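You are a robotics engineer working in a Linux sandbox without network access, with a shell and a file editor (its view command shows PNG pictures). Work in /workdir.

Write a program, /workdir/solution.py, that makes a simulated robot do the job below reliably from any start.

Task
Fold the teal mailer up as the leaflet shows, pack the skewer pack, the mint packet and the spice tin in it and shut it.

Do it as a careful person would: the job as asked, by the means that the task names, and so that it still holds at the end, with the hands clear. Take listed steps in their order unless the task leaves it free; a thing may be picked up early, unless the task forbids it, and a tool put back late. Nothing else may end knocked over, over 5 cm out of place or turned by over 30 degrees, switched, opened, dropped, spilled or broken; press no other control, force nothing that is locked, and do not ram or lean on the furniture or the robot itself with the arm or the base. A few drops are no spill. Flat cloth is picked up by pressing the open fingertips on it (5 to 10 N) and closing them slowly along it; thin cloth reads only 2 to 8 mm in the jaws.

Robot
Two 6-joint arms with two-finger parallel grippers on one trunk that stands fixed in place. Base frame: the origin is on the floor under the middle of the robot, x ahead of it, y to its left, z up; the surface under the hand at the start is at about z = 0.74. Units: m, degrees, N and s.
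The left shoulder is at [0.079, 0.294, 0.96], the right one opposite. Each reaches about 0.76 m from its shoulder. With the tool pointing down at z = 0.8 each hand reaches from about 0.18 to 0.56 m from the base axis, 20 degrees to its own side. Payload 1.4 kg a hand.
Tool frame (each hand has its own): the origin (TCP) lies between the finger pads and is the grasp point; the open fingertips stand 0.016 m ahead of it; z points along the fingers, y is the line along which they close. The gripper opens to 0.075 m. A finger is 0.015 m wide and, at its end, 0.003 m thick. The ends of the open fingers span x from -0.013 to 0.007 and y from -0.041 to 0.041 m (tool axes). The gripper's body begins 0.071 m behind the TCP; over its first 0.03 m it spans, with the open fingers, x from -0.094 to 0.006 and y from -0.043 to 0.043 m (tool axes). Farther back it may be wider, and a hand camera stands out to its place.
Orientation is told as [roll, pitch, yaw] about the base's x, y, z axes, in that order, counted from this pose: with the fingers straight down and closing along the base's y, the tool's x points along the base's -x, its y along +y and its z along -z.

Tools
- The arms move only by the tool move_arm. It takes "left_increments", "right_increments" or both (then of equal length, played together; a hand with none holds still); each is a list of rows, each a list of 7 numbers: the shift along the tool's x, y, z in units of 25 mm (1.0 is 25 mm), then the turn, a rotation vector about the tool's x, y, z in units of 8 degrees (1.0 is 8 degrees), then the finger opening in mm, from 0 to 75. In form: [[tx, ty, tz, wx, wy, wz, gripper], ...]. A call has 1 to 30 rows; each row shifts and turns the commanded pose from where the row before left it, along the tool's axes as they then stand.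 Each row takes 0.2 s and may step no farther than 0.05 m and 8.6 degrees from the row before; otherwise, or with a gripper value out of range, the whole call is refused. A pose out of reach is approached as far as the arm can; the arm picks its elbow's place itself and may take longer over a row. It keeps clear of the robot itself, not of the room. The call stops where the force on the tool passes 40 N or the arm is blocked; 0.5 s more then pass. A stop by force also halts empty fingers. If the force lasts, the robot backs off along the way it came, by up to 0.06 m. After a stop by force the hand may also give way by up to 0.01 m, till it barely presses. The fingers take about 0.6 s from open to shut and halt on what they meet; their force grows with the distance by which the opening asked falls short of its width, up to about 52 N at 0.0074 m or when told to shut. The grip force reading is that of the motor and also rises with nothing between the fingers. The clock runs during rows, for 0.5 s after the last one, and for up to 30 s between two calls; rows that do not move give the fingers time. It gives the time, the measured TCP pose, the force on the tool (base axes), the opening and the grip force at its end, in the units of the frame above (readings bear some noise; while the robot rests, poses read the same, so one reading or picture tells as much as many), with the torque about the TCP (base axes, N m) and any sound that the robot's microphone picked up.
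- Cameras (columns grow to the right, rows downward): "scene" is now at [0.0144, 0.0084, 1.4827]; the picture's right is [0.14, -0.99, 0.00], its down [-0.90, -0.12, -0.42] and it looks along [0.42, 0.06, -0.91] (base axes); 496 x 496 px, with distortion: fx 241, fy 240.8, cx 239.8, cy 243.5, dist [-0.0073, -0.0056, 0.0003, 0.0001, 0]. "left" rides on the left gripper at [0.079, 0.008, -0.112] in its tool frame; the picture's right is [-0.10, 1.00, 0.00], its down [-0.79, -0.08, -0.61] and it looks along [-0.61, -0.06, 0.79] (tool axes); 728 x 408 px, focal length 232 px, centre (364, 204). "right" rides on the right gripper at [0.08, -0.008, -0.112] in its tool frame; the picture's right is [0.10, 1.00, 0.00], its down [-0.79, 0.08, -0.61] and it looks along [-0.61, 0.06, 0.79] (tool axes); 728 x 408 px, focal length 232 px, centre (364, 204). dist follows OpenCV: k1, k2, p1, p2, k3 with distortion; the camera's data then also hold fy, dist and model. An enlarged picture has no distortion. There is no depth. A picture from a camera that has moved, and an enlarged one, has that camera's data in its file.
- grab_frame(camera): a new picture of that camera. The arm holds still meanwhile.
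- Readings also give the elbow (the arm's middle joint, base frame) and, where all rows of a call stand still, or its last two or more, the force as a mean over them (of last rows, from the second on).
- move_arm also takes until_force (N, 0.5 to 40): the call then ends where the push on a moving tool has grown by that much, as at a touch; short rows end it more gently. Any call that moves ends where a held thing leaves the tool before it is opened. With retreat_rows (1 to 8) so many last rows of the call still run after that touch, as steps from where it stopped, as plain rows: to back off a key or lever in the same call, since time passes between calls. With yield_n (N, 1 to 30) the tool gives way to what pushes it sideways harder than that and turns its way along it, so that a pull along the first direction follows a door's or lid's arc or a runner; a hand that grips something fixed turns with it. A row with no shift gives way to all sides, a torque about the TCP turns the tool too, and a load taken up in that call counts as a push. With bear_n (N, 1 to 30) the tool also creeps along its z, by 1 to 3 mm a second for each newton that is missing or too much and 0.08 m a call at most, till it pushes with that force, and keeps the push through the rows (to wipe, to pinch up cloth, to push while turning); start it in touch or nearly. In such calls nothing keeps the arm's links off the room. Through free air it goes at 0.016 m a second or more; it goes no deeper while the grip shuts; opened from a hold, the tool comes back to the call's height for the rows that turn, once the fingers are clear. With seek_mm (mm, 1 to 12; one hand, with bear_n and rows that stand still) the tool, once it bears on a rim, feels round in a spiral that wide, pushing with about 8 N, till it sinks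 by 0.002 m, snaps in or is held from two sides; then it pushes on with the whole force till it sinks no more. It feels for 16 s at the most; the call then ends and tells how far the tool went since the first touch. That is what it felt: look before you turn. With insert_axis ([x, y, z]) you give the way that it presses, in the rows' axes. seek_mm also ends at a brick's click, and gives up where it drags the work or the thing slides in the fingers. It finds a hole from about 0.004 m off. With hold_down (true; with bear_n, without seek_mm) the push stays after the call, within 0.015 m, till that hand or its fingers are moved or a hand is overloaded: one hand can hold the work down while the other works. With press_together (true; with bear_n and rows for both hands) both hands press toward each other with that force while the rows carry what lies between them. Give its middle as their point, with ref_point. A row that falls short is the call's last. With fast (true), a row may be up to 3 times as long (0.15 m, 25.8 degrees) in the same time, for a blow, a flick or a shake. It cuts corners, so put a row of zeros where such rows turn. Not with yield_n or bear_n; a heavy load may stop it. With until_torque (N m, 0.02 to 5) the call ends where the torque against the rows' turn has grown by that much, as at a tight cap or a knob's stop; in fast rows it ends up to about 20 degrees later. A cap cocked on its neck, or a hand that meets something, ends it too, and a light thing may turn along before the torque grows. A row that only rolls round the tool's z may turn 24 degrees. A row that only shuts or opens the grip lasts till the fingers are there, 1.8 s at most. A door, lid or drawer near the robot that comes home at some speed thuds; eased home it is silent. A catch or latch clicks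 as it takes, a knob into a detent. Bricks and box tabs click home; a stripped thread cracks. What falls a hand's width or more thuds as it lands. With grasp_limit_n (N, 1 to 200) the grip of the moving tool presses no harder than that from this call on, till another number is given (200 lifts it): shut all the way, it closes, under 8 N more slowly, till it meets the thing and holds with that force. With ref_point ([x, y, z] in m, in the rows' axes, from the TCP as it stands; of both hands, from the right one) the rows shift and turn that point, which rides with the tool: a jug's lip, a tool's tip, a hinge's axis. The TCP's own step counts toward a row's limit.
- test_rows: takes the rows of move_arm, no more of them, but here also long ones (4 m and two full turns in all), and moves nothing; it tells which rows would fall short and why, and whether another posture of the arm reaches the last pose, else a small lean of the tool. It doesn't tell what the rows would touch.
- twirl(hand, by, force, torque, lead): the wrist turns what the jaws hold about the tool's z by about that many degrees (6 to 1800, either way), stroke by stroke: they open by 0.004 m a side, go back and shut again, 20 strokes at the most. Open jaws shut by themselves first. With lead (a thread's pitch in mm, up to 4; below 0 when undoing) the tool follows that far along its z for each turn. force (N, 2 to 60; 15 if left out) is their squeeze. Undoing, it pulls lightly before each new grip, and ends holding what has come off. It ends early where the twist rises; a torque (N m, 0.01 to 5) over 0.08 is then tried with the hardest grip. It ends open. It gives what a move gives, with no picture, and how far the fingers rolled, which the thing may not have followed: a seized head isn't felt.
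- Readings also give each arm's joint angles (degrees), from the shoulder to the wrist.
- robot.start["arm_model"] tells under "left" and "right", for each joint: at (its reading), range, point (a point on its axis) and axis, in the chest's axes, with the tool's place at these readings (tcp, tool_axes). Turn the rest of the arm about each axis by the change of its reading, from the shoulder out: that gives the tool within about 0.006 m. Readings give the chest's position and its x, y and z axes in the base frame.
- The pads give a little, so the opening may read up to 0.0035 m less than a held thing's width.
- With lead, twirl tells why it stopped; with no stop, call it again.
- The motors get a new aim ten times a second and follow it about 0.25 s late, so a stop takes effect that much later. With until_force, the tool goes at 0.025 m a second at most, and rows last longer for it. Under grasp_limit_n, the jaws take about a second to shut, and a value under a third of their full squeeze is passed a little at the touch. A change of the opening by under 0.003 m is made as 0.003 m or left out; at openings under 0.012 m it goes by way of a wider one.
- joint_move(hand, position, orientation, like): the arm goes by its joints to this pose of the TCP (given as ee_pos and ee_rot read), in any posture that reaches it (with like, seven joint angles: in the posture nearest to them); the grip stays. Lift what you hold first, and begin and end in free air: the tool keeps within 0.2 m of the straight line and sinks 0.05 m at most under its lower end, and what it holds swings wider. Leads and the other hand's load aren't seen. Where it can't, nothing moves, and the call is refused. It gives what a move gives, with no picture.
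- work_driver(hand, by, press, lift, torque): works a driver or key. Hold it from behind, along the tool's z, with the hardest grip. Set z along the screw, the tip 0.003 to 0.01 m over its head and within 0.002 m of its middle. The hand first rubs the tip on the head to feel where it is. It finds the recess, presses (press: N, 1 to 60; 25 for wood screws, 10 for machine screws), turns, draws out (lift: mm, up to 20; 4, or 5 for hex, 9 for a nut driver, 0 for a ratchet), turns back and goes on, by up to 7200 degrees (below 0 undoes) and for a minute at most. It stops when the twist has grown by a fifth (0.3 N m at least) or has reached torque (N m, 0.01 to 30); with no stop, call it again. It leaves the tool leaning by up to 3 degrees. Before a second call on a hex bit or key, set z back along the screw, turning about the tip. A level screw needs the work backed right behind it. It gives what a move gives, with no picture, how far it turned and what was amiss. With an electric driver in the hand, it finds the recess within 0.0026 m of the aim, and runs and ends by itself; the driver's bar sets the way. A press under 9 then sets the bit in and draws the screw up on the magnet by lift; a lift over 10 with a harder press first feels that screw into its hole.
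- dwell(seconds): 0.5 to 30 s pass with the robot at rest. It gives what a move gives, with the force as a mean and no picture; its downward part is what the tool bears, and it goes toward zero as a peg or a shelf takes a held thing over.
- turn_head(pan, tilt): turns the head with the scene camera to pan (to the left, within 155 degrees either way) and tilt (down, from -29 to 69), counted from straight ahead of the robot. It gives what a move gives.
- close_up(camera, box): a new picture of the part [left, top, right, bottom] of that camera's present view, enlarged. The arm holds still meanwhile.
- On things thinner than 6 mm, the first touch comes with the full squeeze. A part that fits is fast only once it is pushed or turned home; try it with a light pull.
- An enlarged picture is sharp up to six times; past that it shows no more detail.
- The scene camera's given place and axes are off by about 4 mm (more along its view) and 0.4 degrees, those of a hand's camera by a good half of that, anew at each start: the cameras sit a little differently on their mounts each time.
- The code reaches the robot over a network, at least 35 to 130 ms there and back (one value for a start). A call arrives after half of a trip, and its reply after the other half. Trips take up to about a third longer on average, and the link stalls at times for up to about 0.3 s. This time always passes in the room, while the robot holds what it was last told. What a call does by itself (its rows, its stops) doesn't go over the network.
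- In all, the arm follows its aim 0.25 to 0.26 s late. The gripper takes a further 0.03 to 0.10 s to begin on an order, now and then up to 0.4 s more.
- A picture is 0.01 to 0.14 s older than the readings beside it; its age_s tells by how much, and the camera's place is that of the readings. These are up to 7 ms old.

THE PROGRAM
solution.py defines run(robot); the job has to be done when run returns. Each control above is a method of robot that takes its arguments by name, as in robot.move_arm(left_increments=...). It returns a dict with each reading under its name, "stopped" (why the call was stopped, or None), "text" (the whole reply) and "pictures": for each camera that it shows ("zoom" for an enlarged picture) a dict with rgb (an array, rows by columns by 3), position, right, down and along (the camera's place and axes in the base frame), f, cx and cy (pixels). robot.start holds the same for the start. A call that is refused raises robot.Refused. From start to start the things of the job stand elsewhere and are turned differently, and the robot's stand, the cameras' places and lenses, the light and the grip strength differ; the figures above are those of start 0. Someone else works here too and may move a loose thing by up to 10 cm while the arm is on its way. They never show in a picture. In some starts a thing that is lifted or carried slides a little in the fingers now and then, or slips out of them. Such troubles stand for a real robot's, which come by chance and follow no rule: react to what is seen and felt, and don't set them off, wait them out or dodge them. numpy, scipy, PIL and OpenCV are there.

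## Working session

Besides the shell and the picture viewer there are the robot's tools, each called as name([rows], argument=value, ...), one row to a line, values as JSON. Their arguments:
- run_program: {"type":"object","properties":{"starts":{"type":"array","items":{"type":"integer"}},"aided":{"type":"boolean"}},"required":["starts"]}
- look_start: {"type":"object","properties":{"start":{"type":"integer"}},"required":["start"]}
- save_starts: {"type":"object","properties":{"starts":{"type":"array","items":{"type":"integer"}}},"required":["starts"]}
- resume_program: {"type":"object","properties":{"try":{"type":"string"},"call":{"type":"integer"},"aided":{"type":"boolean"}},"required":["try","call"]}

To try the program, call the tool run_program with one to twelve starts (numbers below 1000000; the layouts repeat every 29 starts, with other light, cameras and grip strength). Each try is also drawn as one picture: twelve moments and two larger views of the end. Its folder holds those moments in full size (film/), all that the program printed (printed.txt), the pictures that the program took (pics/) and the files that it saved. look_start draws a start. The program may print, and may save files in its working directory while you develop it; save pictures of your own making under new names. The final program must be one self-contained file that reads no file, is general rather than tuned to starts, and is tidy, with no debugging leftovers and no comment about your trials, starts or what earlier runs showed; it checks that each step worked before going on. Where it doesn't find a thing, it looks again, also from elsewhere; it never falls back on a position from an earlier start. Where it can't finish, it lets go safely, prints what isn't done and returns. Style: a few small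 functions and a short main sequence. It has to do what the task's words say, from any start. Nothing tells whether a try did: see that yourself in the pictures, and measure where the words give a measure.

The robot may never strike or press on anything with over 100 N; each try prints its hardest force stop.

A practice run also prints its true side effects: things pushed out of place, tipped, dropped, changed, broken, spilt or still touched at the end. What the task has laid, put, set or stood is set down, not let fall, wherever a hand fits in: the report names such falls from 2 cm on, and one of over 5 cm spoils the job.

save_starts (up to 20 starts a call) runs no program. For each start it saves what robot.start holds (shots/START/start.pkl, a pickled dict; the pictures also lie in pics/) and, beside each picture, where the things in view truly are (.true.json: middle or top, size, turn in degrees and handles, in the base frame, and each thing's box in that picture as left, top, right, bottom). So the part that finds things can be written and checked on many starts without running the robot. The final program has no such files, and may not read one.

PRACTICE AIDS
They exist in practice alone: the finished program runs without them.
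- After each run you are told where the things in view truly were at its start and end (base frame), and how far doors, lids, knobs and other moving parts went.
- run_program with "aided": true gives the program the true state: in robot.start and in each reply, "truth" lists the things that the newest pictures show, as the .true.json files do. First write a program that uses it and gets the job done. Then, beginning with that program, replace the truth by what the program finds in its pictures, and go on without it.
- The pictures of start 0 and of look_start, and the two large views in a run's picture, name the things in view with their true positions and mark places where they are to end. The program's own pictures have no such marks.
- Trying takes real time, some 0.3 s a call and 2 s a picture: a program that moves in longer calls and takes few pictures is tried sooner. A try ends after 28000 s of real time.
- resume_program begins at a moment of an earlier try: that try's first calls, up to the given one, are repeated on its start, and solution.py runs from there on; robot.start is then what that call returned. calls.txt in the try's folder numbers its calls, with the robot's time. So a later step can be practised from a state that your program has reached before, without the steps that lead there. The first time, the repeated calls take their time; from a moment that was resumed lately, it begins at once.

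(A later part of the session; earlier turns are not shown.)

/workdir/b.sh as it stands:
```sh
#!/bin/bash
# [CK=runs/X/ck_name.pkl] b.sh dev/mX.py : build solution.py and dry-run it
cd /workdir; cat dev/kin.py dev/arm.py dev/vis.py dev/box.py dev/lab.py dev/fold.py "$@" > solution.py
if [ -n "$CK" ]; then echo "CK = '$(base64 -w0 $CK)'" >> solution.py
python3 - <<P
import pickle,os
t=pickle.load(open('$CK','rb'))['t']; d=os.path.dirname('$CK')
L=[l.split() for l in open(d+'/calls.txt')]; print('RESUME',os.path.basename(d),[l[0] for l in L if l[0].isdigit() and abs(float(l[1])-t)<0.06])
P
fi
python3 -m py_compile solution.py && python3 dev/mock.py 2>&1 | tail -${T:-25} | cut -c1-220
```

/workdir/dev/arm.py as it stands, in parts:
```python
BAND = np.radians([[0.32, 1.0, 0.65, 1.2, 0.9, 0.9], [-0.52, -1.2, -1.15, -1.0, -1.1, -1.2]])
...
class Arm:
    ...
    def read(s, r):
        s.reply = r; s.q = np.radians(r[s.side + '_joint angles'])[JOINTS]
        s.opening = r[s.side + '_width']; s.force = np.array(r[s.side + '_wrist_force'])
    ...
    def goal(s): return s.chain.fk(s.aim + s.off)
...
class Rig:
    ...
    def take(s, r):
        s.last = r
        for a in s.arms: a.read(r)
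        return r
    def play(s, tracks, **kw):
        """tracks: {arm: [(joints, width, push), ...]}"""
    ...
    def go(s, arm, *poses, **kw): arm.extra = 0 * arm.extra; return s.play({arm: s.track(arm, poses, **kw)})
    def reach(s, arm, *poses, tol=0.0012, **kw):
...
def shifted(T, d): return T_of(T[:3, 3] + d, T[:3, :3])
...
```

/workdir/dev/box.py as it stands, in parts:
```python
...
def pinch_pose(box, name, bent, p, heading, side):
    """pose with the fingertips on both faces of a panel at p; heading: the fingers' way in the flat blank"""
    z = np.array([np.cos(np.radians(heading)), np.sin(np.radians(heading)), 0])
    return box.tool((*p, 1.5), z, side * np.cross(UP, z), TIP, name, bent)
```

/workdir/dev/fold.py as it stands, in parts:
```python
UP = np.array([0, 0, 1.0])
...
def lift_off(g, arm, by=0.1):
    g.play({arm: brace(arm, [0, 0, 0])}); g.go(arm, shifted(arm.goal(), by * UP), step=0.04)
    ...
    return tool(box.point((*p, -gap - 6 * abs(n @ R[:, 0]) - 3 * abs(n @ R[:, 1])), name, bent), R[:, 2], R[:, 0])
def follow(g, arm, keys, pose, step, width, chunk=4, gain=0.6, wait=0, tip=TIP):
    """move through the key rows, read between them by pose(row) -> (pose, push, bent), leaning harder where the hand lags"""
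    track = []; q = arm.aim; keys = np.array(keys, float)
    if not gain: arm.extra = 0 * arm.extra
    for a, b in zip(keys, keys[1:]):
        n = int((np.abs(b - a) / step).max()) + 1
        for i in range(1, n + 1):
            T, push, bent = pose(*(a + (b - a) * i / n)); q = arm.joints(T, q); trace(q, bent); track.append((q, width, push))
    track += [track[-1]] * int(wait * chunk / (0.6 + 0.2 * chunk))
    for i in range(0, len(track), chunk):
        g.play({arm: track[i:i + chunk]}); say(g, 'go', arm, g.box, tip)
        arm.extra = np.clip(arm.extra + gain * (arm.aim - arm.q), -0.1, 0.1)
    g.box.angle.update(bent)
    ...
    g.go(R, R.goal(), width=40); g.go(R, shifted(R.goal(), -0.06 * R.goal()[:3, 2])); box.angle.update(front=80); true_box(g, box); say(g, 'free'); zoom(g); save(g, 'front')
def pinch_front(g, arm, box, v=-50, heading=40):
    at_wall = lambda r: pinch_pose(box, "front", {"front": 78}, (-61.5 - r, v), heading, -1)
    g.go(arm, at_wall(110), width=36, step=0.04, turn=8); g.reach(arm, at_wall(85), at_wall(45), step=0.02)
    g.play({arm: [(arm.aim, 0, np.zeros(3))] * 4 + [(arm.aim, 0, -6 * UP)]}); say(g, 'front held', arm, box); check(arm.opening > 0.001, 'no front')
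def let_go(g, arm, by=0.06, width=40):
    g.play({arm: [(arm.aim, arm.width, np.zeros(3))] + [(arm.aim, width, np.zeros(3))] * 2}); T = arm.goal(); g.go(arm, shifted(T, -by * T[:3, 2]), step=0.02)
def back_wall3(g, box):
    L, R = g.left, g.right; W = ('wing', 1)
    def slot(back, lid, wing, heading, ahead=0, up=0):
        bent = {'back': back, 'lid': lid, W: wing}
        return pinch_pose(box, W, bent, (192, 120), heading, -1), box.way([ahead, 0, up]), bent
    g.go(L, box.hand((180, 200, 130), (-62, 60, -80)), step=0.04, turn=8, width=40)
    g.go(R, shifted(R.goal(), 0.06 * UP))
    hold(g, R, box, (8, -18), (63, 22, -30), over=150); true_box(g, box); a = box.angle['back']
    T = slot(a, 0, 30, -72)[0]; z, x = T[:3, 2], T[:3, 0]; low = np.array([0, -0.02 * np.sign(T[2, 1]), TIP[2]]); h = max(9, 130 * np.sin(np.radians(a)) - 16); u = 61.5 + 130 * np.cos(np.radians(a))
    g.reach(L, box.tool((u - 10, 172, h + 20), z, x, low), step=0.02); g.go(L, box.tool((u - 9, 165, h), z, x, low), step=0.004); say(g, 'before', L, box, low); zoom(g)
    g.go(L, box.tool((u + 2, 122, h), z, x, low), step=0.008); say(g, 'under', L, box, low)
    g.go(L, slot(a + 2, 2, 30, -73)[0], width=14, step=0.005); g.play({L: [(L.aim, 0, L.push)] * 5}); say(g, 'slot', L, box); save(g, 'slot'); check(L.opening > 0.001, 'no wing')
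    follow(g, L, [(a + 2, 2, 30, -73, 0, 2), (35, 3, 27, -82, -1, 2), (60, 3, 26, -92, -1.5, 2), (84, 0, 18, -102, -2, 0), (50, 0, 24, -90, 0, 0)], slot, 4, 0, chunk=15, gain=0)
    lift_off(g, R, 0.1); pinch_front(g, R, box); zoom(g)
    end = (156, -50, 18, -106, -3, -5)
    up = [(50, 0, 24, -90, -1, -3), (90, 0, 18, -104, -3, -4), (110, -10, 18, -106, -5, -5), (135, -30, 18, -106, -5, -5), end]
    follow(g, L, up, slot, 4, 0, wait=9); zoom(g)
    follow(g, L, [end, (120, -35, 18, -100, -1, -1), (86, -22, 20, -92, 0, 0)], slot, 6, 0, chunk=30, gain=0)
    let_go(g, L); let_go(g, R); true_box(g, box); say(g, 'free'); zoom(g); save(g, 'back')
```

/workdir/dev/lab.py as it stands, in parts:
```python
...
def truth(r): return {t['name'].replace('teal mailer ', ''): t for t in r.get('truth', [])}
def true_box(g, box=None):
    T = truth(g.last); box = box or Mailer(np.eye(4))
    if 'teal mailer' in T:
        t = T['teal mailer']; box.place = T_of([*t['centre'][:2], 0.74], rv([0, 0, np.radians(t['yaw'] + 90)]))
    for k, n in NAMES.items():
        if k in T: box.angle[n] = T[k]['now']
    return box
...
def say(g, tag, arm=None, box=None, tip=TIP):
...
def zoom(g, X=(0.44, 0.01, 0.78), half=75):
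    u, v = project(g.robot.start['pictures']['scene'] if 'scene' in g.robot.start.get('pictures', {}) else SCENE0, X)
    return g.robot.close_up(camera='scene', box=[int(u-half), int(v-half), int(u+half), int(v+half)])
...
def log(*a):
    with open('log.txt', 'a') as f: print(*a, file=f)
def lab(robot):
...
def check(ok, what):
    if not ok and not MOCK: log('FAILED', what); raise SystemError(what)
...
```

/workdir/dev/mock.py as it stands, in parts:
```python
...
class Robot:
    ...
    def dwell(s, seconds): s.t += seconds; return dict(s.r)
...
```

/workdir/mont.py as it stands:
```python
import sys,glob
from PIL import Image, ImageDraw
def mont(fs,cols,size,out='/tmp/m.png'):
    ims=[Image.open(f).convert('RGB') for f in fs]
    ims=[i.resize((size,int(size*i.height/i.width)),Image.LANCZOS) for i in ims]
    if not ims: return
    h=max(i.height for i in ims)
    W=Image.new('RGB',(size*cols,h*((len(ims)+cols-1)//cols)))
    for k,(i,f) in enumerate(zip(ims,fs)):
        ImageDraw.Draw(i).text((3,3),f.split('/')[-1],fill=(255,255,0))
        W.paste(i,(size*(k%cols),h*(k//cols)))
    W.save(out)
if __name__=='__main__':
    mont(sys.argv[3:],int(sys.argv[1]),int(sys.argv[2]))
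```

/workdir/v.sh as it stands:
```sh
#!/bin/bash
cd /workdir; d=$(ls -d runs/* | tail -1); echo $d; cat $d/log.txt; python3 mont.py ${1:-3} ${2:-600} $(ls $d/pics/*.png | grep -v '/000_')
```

resume_program(try="045_start0", call=50, aided=true)

```text
start 0: the program ran to its end; ended at 153 s after 49 calls; force stops 0; side effects: none; picture: runs/046_start0/film.png
truly, at the start (base frame, m): teal mailer middle [0.424, 0.016, 0.741], turned -90.0 degrees; skewer pack middle [0.3, -0.295, 0.748], turned -112.0 degrees; teal mailer inside top [0.428, 0.016, 0.743], turned -90.0 degrees; mint packet middle [0.284, 0.262, 0.748], turned -157.0 degrees; spice tin middle [0.228, 0.411, 0.748], turned -64.0 degrees; teal mailer left front ear middle [0.329, 0.144, 0.741], turned to -0.0 degrees (shut 90.0, open 0.0); teal mailer front wall middle [0.327, 0.017, 0.741], turned to 0.0 degrees (shut 90.0, open 0.0); teal mailer right front ear middle [0.327, -0.111, 0.741], turned to -0.0 degrees (shut 90.0, open 0.0); teal mailer left wall top middle [0.425, 0.194, 0.741], turned to 0.0 degrees (shut 90.0, open 0.0); teal mailer left inner wall middle [0.425, 0.232, 0.741], turned to 0.0 degrees (shut 90.0, open 0.0); teal mailer left outer wall middle [0.425, 0.155, 0.741], turned to 0.0 degrees (shut 90.0, open 0.0); teal mailer right outer wall middle [0.423, -0.123, 0.741], turned to 0.0 degrees (shut 90.0, open 0.0); teal mailer right wall top middle [0.423, -0.162, 0.741], turned to 0.0 degrees (shut 90.0, open 0.0); teal mailer left back ear middle [0.52, 0.143, 0.741], turned to 0.0 degrees (shut 90.0, open 0.0); teal mailer right inner wall middle [0.422, -0.2, 0.741], turned to 0.0 degrees (shut 90.0, open 0.0); teal mailer right back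 ear middle [0.519, -0.112, 0.741], turned to 0.0 degrees (shut 90.0, open 0.0)
truly, at the end (base frame, m): teal mailer middle [0.419, -0.002, 0.741], turned -88.0 degrees; skewer pack middle [0.3, -0.295, 0.748], turned -112.0 degrees; teal mailer inside top [0.423, -0.001, 0.743], turned -88.0 degrees; mint packet middle [0.284, 0.262, 0.748], turned -157.0 degrees; spice tin middle [0.228, 0.411, 0.748], turned -64.0 degrees; teal mailer right front ear middle [0.354, -0.132, 0.775], turned to -1.0 degrees (shut 90.0, open 0.0); teal mailer left lid wing middle [0.538, 0.121, 0.857], turned to 13.1 degrees (shut 90.0, open 0.0); teal mailer front wall middle [0.35, -0.004, 0.776], turned to 78.1 degrees (shut 90.0, open 0.0); teal mailer left back ear middle [0.493, 0.129, 0.771], turned to 0.1 degrees (shut 90.0, open 0.0); teal mailer right outer wall middle [0.424, -0.141, 0.742], turned to 0.5 degrees (shut 90.0, open 0.0); teal mailer right wall top middle [0.425, -0.179, 0.742], turned to -0.0 degrees (shut 90.0, open 0.0); teal mailer left wall top middle [0.412, 0.176, 0.742], turned to 0.0 degrees (shut 90.0, open 0.0); teal mailer left inner wall middle [0.411, 0.214, 0.742], turned to 0.0 degrees (shut 90.0, open 0.0); teal mailer left outer wall middle [0.414, 0.137, 0.742], turned to 0.1 degrees (shut 90.0, open 0.0); teal mailer right back ear middle [0.502, -0.126, 0.771], turned to 0.1 degrees (shut 90.0, open 0.0); teal mailer right inner wall middle [0.427, -0.218, 0.742], turned to -0.0 degrees (shut 90.0, open 0.0)
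truly, parts that move: teal mailer left front ear turns from 90 (shut) to 0 (open) degrees: -0 at the start, -1.1 to -0 on the way, -1 at the end; teal mailer front wall turns from 90 (shut) to 0 (open) degrees: 0 at the start, 0 to 141.4 on the way, 78.1 at the end; teal mailer right front ear turns from 90 (shut) to 0 (open) degrees: -0 at the start, -10.6 to -0 on the way, -1 at the end; teal mailer left wall top turns from 90 (shut) to 0 (open) degrees: 0 at the start, 0 to 0 on the way, 0 at the end; teal mailer left inner wall turns from 90 (shut) to 0 (open) degrees: 0 at the start, 0 to 0 on the way, 0 at the end; teal mailer left outer wall turns from 90 (shut) to 0 (open) degrees: 0 at the start, 0 to 2.3 on the way, 0.1 at the end; teal mailer right outer wall turns from 90 (shut) to 0 (open) degrees: 0 at the start, 0 to 1.7 on the way, 0.5 at the end; teal mailer right wall top turns from 90 (shut) to 0 (open) degrees: 0 at the start, 0 to 0 on the way, -0 at the end
```

```bash
cd /workdir; ./v.sh 2 600
```

```text
runs/046_start0
97 hold front=84 back=12 x=421 | p7,-18,4 e-1,0,-1 F0,1,20 
104 before  | p183,165,17 e3,0,6 F-10,0,5 
106 under  | p193,121,17 e2,-1,6 F-12,2,5 
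110 slot lid=4 lW=29 | p184,113,50 e0,-3,1 F9,-2,-5 w2.2 
113 go back=66 lid=-1 lW=25 | p97,116,117 e-3,-1,-9 F10,-3,-9 w2.2 
117 go back=47 lid=4 lW=24 | p132,118,102 e-5,0,-7 F-10,0,1 w2.2 
124 front held front=80 back=44 lW=23 x=424 y=-3 yaw=2 tilt=2 | p-71,-50,45 e0,0,0 F0,2,0 w2.4 
126 go front=79 back=59 lid=2 lW=20 x=421 y=0 | p104,117,116 e-4,-1,-8 F10,-1,-3 w2.2 
127 go front=81 back=72 lW=17 | p71,118,129 e-6,-1,-2 F8,0,-2 w2.2 
129 go front=83 back=83 lid=4 lW=15 rO=2 tilt=5 | p43,119,132 e-4,0,1 F8,1,-1 w2.2 
130 go front=81 back=96 lid=0 x=418 y=2 tilt=3 | p19,119,124 e-5,1,-3 F8,1,-2 w2.2 
132 go front=78 back=106 lid=-3 tilt=1 | p3,120,115 e-1,1,-4 F3,4,6 w2.2 
133 go back=112 lid=-4 yaw=4 | p-9,120,110 e4,1,3 F2,3,7 w2.2 
134 go back=114 lid=-2 lW=16 | p-12,119,108 e11,0,14 F1,4,11 w2.2 
136 go lid=1 | p-13,119,107 e14,1,21 F0,2,15 w2.2 
137 go  | p-13,120,106 e15,1,21 F-2,2,17 w2.2 
139 go  | p-14,120,105 e13,1,19 F-2,3,18 w2.2 
140 go  | p-15,119,105 e13,1,19 F-4,3,20 w2.2 
141 go  | p-15,119,105 e13,0,19 F-4,4,18 w2.2 
143 go y=0 | p-16,119,104 e12,0,18 F-2,5,21 w2.2 
144 go  | p-16,119,104 e12,0,18 F-4,5,21 w2.2 
147 go front=81 back=64 lW=19 | p87,121,122 e2,3,-8 F-8,1,2 w2.2 
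153 free front=78 lW=13 rO=0 y=-2 yaw=2 |  
```

View /tmp/m.png

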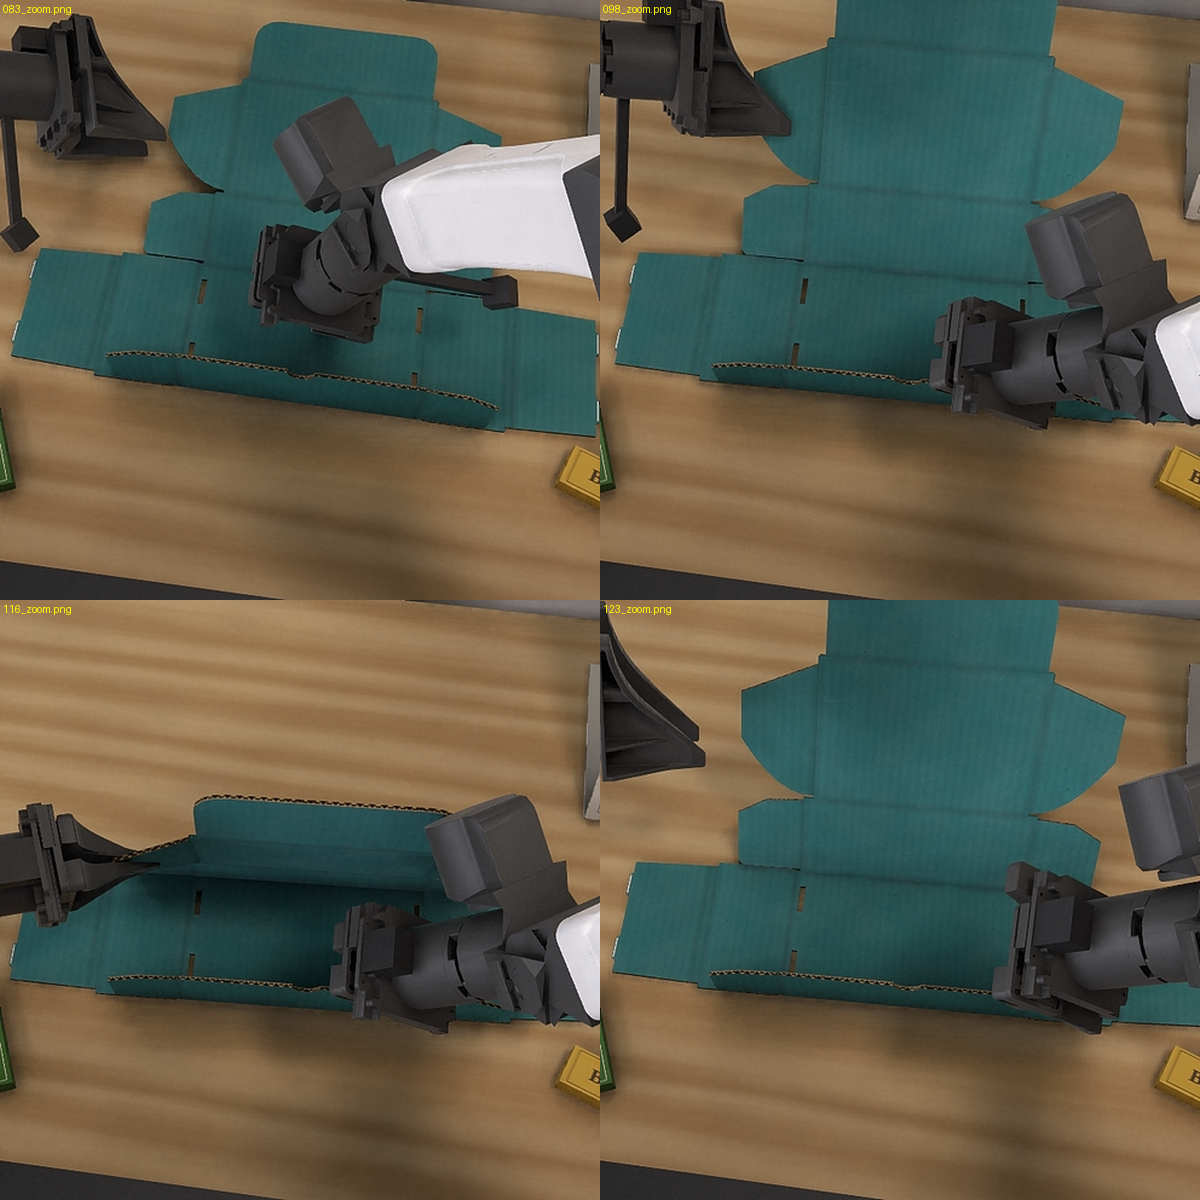

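```bash
cd /workdir; cat > dev/p4.py <<'E'
def run(robot):
    g, L, R, box = lab(robot)
    g.go(L, shifted(L.goal(), [0, .08, .05]))
    grip = lambda wall: (pinch_pose(box, 'front', {'front': wall}, (-107, -50), 40, -1), -4 * UP, {})
    def angle(): return truth(g.last).get('front wall', {}).get('now')
    for to, secs, free in ((78, 8, 78), (95, 1, 90), (70, 1, 70), (60, 1, 75), (45, 1, 70), (100, 1, 80), (120, 1, 80), (135, 1, 85), (135, 10, 85), (60, 10, 75)):
        true_box(g, box); a = box.angle['front']
        g.go(R, pinch_pose(box, 'front', {}, (-150, -50), 40, -1), width=50); g.reach(R, grip(a)[0]); g.play({R: [(R.aim, 0, np.zeros(3))] * 4})
        follow(g, R, [(a,), (to,)], grip, 6, 0, chunk=30, gain=0, quiet=True); g.take(robot.dwell(seconds=secs)); b = angle()
        follow(g, R, [(to,), (free,)], grip, 6, 0, chunk=30, gain=0, quiet=True); c = angle()
        g.play({R: [(R.aim, 0, np.zeros(3))] + [(R.aim, 60, np.zeros(3))] * 5}); d = angle(); g.take(robot.dwell(seconds=3))
        log(a, 'to', b, secs, 's; let go at', c, '->', d, angle())
E
sed -i 's/gain=0.6, wait=0, tip=TIP):/gain=0.6, wait=0, tip=TIP, quiet=False):/; s/g.play({arm: track\[i:i + chunk\]}); say(g, .go., arm, g.box, tip)/g.play({arm: track[i:i + chunk]}); quiet or say(g, "go", arm, g.box, tip)/' dev/fold.py
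CK=runs/046_start0/ck_back.pkl ./b.sh dev/p4.py
```

```text
RESUME 046_start0 ['98', '99']
run:403<<module>:84 TRUNK CMD -14 right 
run:404<<module>:84 TRUNK CMD 0 right 
run:403<<module>:84 hit lid 0 right body 
run:403<<module>:84 hit tuck 1 right l3 
run:403<<module>:84 hit rW 0 right body 
run:404<<module>:84 hit lid 0 right body 
run:404<<module>:84 hit rW 0 right l3 
run:403<<module>:84 hit back 3 right body 
run:403<<module>:84 hit rBE 4 right body 
run:404<<module>:84 hit tuck 3 right l3 
mock ok 152 s
```

```bash
cd /workdir; sed -i 's/((78, 8, 78), (95, 1, 90), (70, 1, 70), (60, 1, 75), (45, 1, 70), (100, 1, 80), (120, 1, 80), (135, 1, 85), (135, 10, 85), (60, 10, 75))/((78, 8, 78), (90, 1, 90), (70, 1, 70), (56, 1, 75), (56, 10, 70), (100, 1, 80), (100, 10, 80), (112, 1, 85), (70, 20, 70))/' dev/p4.py; CK=runs/046_start0/ck_back.pkl ./b.sh dev/p4.py
```

```text
RESUME 046_start0 ['98', '99']
run:403<<module>:84 hit rW 1 right l3 
mock ok 152 s
```

resume_program(try="046_start0", call=99, aided=true)

```text
start 0: the program ran to its end; ended at 347 s after 105 calls; force stops 0; side effects: none; picture: runs/047_start0/film.png
truly, at the start (base frame, m): teal mailer middle [0.424, 0.016, 0.741], turned -90.0 degrees; skewer pack middle [0.3, -0.295, 0.748], turned -112.0 degrees; teal mailer inside top [0.428, 0.016, 0.743], turned -90.0 degrees; mint packet middle [0.284, 0.262, 0.748], turned -157.0 degrees; spice tin middle [0.228, 0.411, 0.748], turned -64.0 degrees; teal mailer left front ear middle [0.329, 0.144, 0.741], turned to -0.0 degrees (shut 90.0, open 0.0); teal mailer front wall middle [0.327, 0.017, 0.741], turned to 0.0 degrees (shut 90.0, open 0.0); teal mailer right front ear middle [0.327, -0.111, 0.741], turned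 to -0.0 degrees (shut 90.0, open 0.0); teal mailer left wall top middle [0.425, 0.194, 0.741], turned to 0.0 degrees (shut 90.0, open 0.0); teal mailer left inner wall middle [0.425, 0.232, 0.741], turned to 0.0 degrees (shut 90.0, open 0.0); teal mailer left outer wall middle [0.425, 0.155, 0.741], turned to 0.0 degrees (shut 90.0, open 0.0); teal mailer right outer wall middle [0.423, -0.123, 0.741], turned to 0.0 degrees (shut 90.0, open 0.0); teal mailer right wall top middle [0.423, -0.162, 0.741], turned to 0.0 degrees (shut 90.0, open 0.0); teal mailer left back ear middle [0.52, 0.143, 0.741], turned to 0.0 degrees (shut 90.0, open 0.0); teal mailer right inner wall middle [0.422, -0.2, 0.741], turned to 0.0 degrees (shut 90.0, open 0.0); teal mailer right back ear middle [0.519, -0.112, 0.741], turned to 0.0 degrees (shut 90.0, open 0.0)
truly, at the end (base frame, m): teal mailer middle [0.457, -0.024, 0.741], turned -89.0 degrees; skewer pack middle [0.3, -0.295, 0.748], turned -112.0 degrees; teal mailer inside top [0.461, -0.024, 0.743], turned -89.0 degrees; mint packet middle [0.284, 0.262, 0.748], turned -157.0 degrees; spice tin middle [0.228, 0.411, 0.748], turned -64.0 degrees; teal mailer front wall middle [0.384, -0.025, 0.775], turned to 70.9 degrees (shut 90.0, open 0.0); teal mailer right front ear middle [0.386, -0.153, 0.774], turned to -0.9 degrees (shut 90.0, open 0.0); teal mailer right outer wall middle [0.46, -0.163, 0.742], turned to 0.1 degrees (shut 90.0, open 0.0); teal mailer right wall top middle [0.46, -0.202, 0.742], turned to 0.0 degrees (shut 90.0, open 0.0); teal mailer back wall middle [0.54, -0.022, 0.77], turned to 53.1 degrees (shut 90.0, open 0.0); teal mailer right back ear middle [0.541, -0.15, 0.769], turned to 0.0 degrees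 (shut 90.0, open 0.0); teal mailer right inner wall middle [0.461, -0.24, 0.742], turned to -0.0 degrees (shut 90.0, open 0.0); teal mailer left front ear middle [0.381, 0.102, 0.774], turned to -0.9 degrees (shut 90.0, open 0.0); teal mailer left inner wall middle [0.452, 0.192, 0.742], turned to -0.0 degrees (shut 90.0, open 0.0); teal mailer left outer wall middle [0.454, 0.115, 0.742], turned to 0.0 degrees (shut 90.0, open 0.0); teal mailer left lid wing middle [0.59, 0.097, 0.85], turned to 12.9 degrees (shut 90.0, open 0.0)
truly, parts that move: teal mailer left front ear turns from 90 (shut) to 0 (open) degrees: -0 at the start, -1.1 to -0 on the way, -0.9 at the end; teal mailer front wall turns from 90 (shut) to 0 (open) degrees: 0 at the start, 0 to 110.3 on the way, 70.9 at the end; teal mailer right front ear turns from 90 (shut) to 0 (open) degrees: -0 at the start, -1 to -0 on the way, -0.9 at the end; teal mailer left wall top turns from 90 (shut) to 0 (open) degrees: 0 at the start, 0 to 0 on the way, 0 at the end; teal mailer left inner wall turns from 90 (shut) to 0 (open) degrees: 0 at the start, 0 to 0 on the way, -0 at the end; teal mailer left outer wall turns from 90 (shut) to 0 (open) degrees: 0 at the start, -0.1 to 0.2 on the way, 0 at the end; teal mailer right outer wall turns from 90 (shut) to 0 (open) degrees: 0 at the start, 0 to 1.6 on the way, 0.1 at the end; teal mailer right wall top turns from 90 (shut) to 0 (open) degrees: 0 at the start, 0 to 0 on the way, 0 at the end
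```

```bash
cd /workdir; ./v.sh 2 600
```

```text
runs/047_start0
78.1 to 78.0 8 s; let go at 78.0 -> 78.0 78.0
78.0 to 89.9 1 s; let go at 89.9 -> 83.8 83.8
83.8 to 70.8 1 s; let go at 70.7 -> 70.7 70.7
70.7 to 55.8 1 s; let go at 73.7 -> 74.0 74.0
74.0 to 55.6 10 s; let go at 68.7 -> 68.9 68.9
68.9 to 98.8 1 s; let go at 81.0 -> 80.7 80.7
80.7 to 98.6 10 s; let go at 81.1 -> 81.1 81.1
81.1 to 110.1 1 s; let go at 86.2 -> 83.8 83.8
83.8 to 70.9 20 s; let go at 70.9 -> 70.9 70.9
```

```bash
cd /workdir
python3 - <<'E'
s=open('dev/fold.py').read()
s=s.replace('''def pinch_front(g, arm, box, v=-50, heading=40):
    at_wall = lambda r: pinch_pose(box, "front", {"front": 78}, (-61.5 - r, v), heading, -1)''','''def pinch_front(g, arm, box, v=-50, heading=30):
    at_wall = lambda r, a=78: pinch_pose(box, "front", {"front": a}, (-61.5 - r, v), heading, -1)''')
s=s.replace("say(g, 'front held', arm, box); check(arm.opening > 0.001, 'no front')","check(arm.opening > 0.001, 'no front')\n    g.go(arm, at_wall(45, 62), push=-6 * UP); say(g, 'front held', arm, box); return at_wall")
s=s.replace("lift_off(g, R, 0.1); pinch_front(g, R, box); zoom(g)","lift_off(g, R, 0.1); at_wall = pinch_front(g, R, box)")
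s=s.replace("""(90, 0, 18, -104, -3, -4), (110, -10, 18, -106, -5, -5), (135, -30, 18, -106, -5, -5), end]""","""(90, 0, 18, -104, -3, -5), (110, -10, 18, -106, -5, -6), (135, -30, 18, -106, -5, -6), end]""")
s=s.replace("let_go(g, L); let_go(g, R); true_box","let_go(g, L); g.go(R, at_wall(45, 95), at_wall(45, 86), push=-3 * UP); let_go(g, R); true_box")
s=s.replace("(120, -35, 18, -100, -1, -1), (86, -22, 20, -92, 0, 0)]","(120, -30, 18, -100, -1, -2), (95, -15, 20, -96, 0, -1)]")
open('dev/fold.py','w').write(s)
E
cat > dev/m1.py <<'E'
def run(robot):
    g, L, R, box = lab(robot)
    back_wall3(g, box)
E
CK=runs/045_start0/ck_front.pkl ./b.sh dev/m1.py
```

```text
RESUME 045_start0 ['50']
mock ok 66 s
```

resume_program(try="045_start0", call=50, aided=true)

```text
start 0: the program ran to its end; ended at 157 s after 51 calls; force stops 0; side effects: none; picture: runs/048_start0/film.png
truly, at the start (base frame, m): teal mailer middle [0.424, 0.016, 0.741], turned -90.0 degrees; skewer pack middle [0.3, -0.295, 0.748], turned -112.0 degrees; teal mailer inside top [0.428, 0.016, 0.743], turned -90.0 degrees; mint packet middle [0.284, 0.262, 0.748], turned -157.0 degrees; spice tin middle [0.228, 0.411, 0.748], turned -64.0 degrees; teal mailer left front ear middle [0.329, 0.144, 0.741], turned to -0.0 degrees (shut 90.0, open 0.0); teal mailer front wall middle [0.327, 0.017, 0.741], turned to 0.0 degrees (shut 90.0, open 0.0); teal mailer right front ear middle [0.327, -0.111, 0.741], turned to -0.0 degrees (shut 90.0, open 0.0); teal mailer left wall top middle [0.425, 0.194, 0.741], turned to 0.0 degrees (shut 90.0, open 0.0); teal mailer left inner wall middle [0.425, 0.232, 0.741], turned to 0.0 degrees (shut 90.0, open 0.0); teal mailer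 left outer wall middle [0.425, 0.155, 0.741], turned to 0.0 degrees (shut 90.0, open 0.0); teal mailer right outer wall middle [0.423, -0.123, 0.741], turned to 0.0 degrees (shut 90.0, open 0.0); teal mailer right wall top middle [0.423, -0.162, 0.741], turned to 0.0 degrees (shut 90.0, open 0.0); teal mailer left back ear middle [0.52, 0.143, 0.741], turned to 0.0 degrees (shut 90.0, open 0.0); teal mailer right inner wall middle [0.422, -0.2, 0.741], turned to 0.0 degrees (shut 90.0, open 0.0); teal mailer right back ear middle [0.519, -0.112, 0.741], turned to 0.0 degrees (shut 90.0, open 0.0)
truly, at the end (base frame, m): teal mailer middle [0.428, -0.01, 0.741], turned -91.0 degrees; skewer pack middle [0.3, -0.295, 0.748], turned -112.0 degrees; teal mailer inside top [0.432, -0.01, 0.743], turned -91.0 degrees; mint packet middle [0.284, 0.262, 0.748], turned -157.0 degrees; spice tin middle [0.228, 0.411, 0.748], turned -64.0 degrees; teal mailer right front ear middle [0.36, -0.136, 0.775], turned to -1.0 degrees (shut 90.0, open 0.0); teal mailer front wall middle [0.362, -0.009, 0.777], turned to 83.8 degrees (shut 90.0, open 0.0); teal mailer left lid wing middle [0.539, 0.106, 0.864], turned to 13.2 degrees (shut 90.0, open 0.0); teal mailer left back ear middle [0.505, 0.116, 0.773], turned to 0.1 degrees (shut 90.0, open 0.0); teal mailer right outer wall middle [0.425, -0.149, 0.742], turned to 0.6 degrees (shut 90.0, open 0.0); teal mailer left inner wall middle [0.431, 0.206, 0.742], turned to -0.0 degrees (shut 90.0, open 0.0); teal mailer left wall top middle [0.431, 0.168, 0.742], turned to 0.0 degrees (shut 90.0, open 0.0); teal mailer left outer wall middle [0.43, 0.129, 0.742], turned to 0.1 degrees (shut 90.0, open 0.0); teal mailer right wall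 top middle [0.425, -0.188, 0.742], turned to -0.0 degrees (shut 90.0, open 0.0); teal mailer left front ear middle [0.364, 0.119, 0.775], turned to -1.0 degrees (shut 90.0, open 0.0); teal mailer right back ear middle [0.501, -0.139, 0.773], turned to 0.1 degrees (shut 90.0, open 0.0)
truly, parts that move: teal mailer left front ear turns from 90 (shut) to 0 (open) degrees: -0 at the start, -1.1 to -0 on the way, -1 at the end; teal mailer front wall turns from 90 (shut) to 0 (open) degrees: 0 at the start, 0 to 85.6 on the way, 83.8 at the end; teal mailer right front ear turns from 90 (shut) to 0 (open) degrees: -0 at the start, -1 to -0 on the way, -1 at the end; teal mailer left wall top turns from 90 (shut) to 0 (open) degrees: 0 at the start, 0 to 0 on the way, 0 at the end; teal mailer left inner wall turns from 90 (shut) to 0 (open) degrees: 0 at the start, 0 to 0 on the way, -0 at the end; teal mailer left outer wall turns from 90 (shut) to 0 (open) degrees: 0 at the start, 0 to 0.5 on the way, 0.1 at the end; teal mailer right outer wall turns from 90 (shut) to 0 (open) degrees: 0 at the start, 0 to 1.3 on the way, 0.6 at the end; teal mailer right wall top turns from 90 (shut) to 0 (open) degrees: 0 at the start, 0 to 0 on the way, -0 at the end
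```

```bash
cd /workdir; ./v.sh 3 450
```

```text
runs/048_start0
97 hold front=84 back=12 x=421 | p7,-18,4 e-1,0,-1 F0,1,20 
104 before  | p180,165,13 e0,0,3 F-10,0,4 
106 under  | p190,121,12 e-1,-1,2 F-10,1,6 
110 slot back=11 lid=4 lW=29 | p182,113,48 e-2,-4,-1 F4,-1,-4 w2.2 
113 go back=66 lid=-1 lW=26 | p96,115,115 e-4,-2,-12 F10,-3,-9 w2.2 
117 go back=47 lid=5 lW=24 y=2 | p129,118,99 e-7,0,-10 F-10,-1,2 w2.2 
126 front held front=64 back=43 lid=4 lW=23 y=-3 tilt=3 | p-85,-52,41 e-2,-2,0 F3,-1,5 w2.4 
128 go back=57 lid=2 lW=21 y=0 | p103,117,113 e-5,-1,-11 F9,-1,-2 w2.2 
129 go front=68 back=69 lW=18 x=419 tilt=6 | p71,118,127 e-6,-1,-5 F9,0,-2 w2.2 
130 go front=69 back=81 lW=16 tilt=7 | p41,118,130 e-5,-1,-2 F8,0,-2 w2.2 
132 go back=95 lid=-2 yaw=2 | p18,118,125 e-6,0,-2 F7,0,-2 w2.2 
133 go front=65 back=107 lid=-7 tilt=3 | p3,119,114 e-1,0,-5 F5,0,4 w2.2 
135 go front=63 lid=-9 y=2 tilt=1 | p-9,120,105 e3,1,-2 F3,1,4 w2.2 
136 go front=62 lid=-8 | p-14,120,103 e10,2,9 F2,3,8 w2.2 
138 go lid=-6 x=417 | p-16,120,101 e11,1,16 F0,2,10 w2.2 
139 go  | p-17,120,100 e10,1,14 F-2,1,9 w2.2 
140 go  | p-18,120,99 e9,1,13 F-5,2,13 w2.2 
142 go lid=-12 | p-21,119,96 e6,0,10 F-5,2,12 w2.2 
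143 go lid=-13 | p-22,118,95 e5,0,10 F-6,3,12 w2.2 
144 go lid=-14 | p-22,118,95 e5,0,10 F-6,3,13 w2.2 
146 go lid=-16 | p-23,118,94 e5,0,9 F-5,4,14 w2.2 
149 go front=63 back=80 lid=1 lW=20 | p57,121,120 e1,2,-12 F-7,0,3 w2.2 
157 free front=84 lW=13 x=428 y=-10 yaw=-1 |  
```

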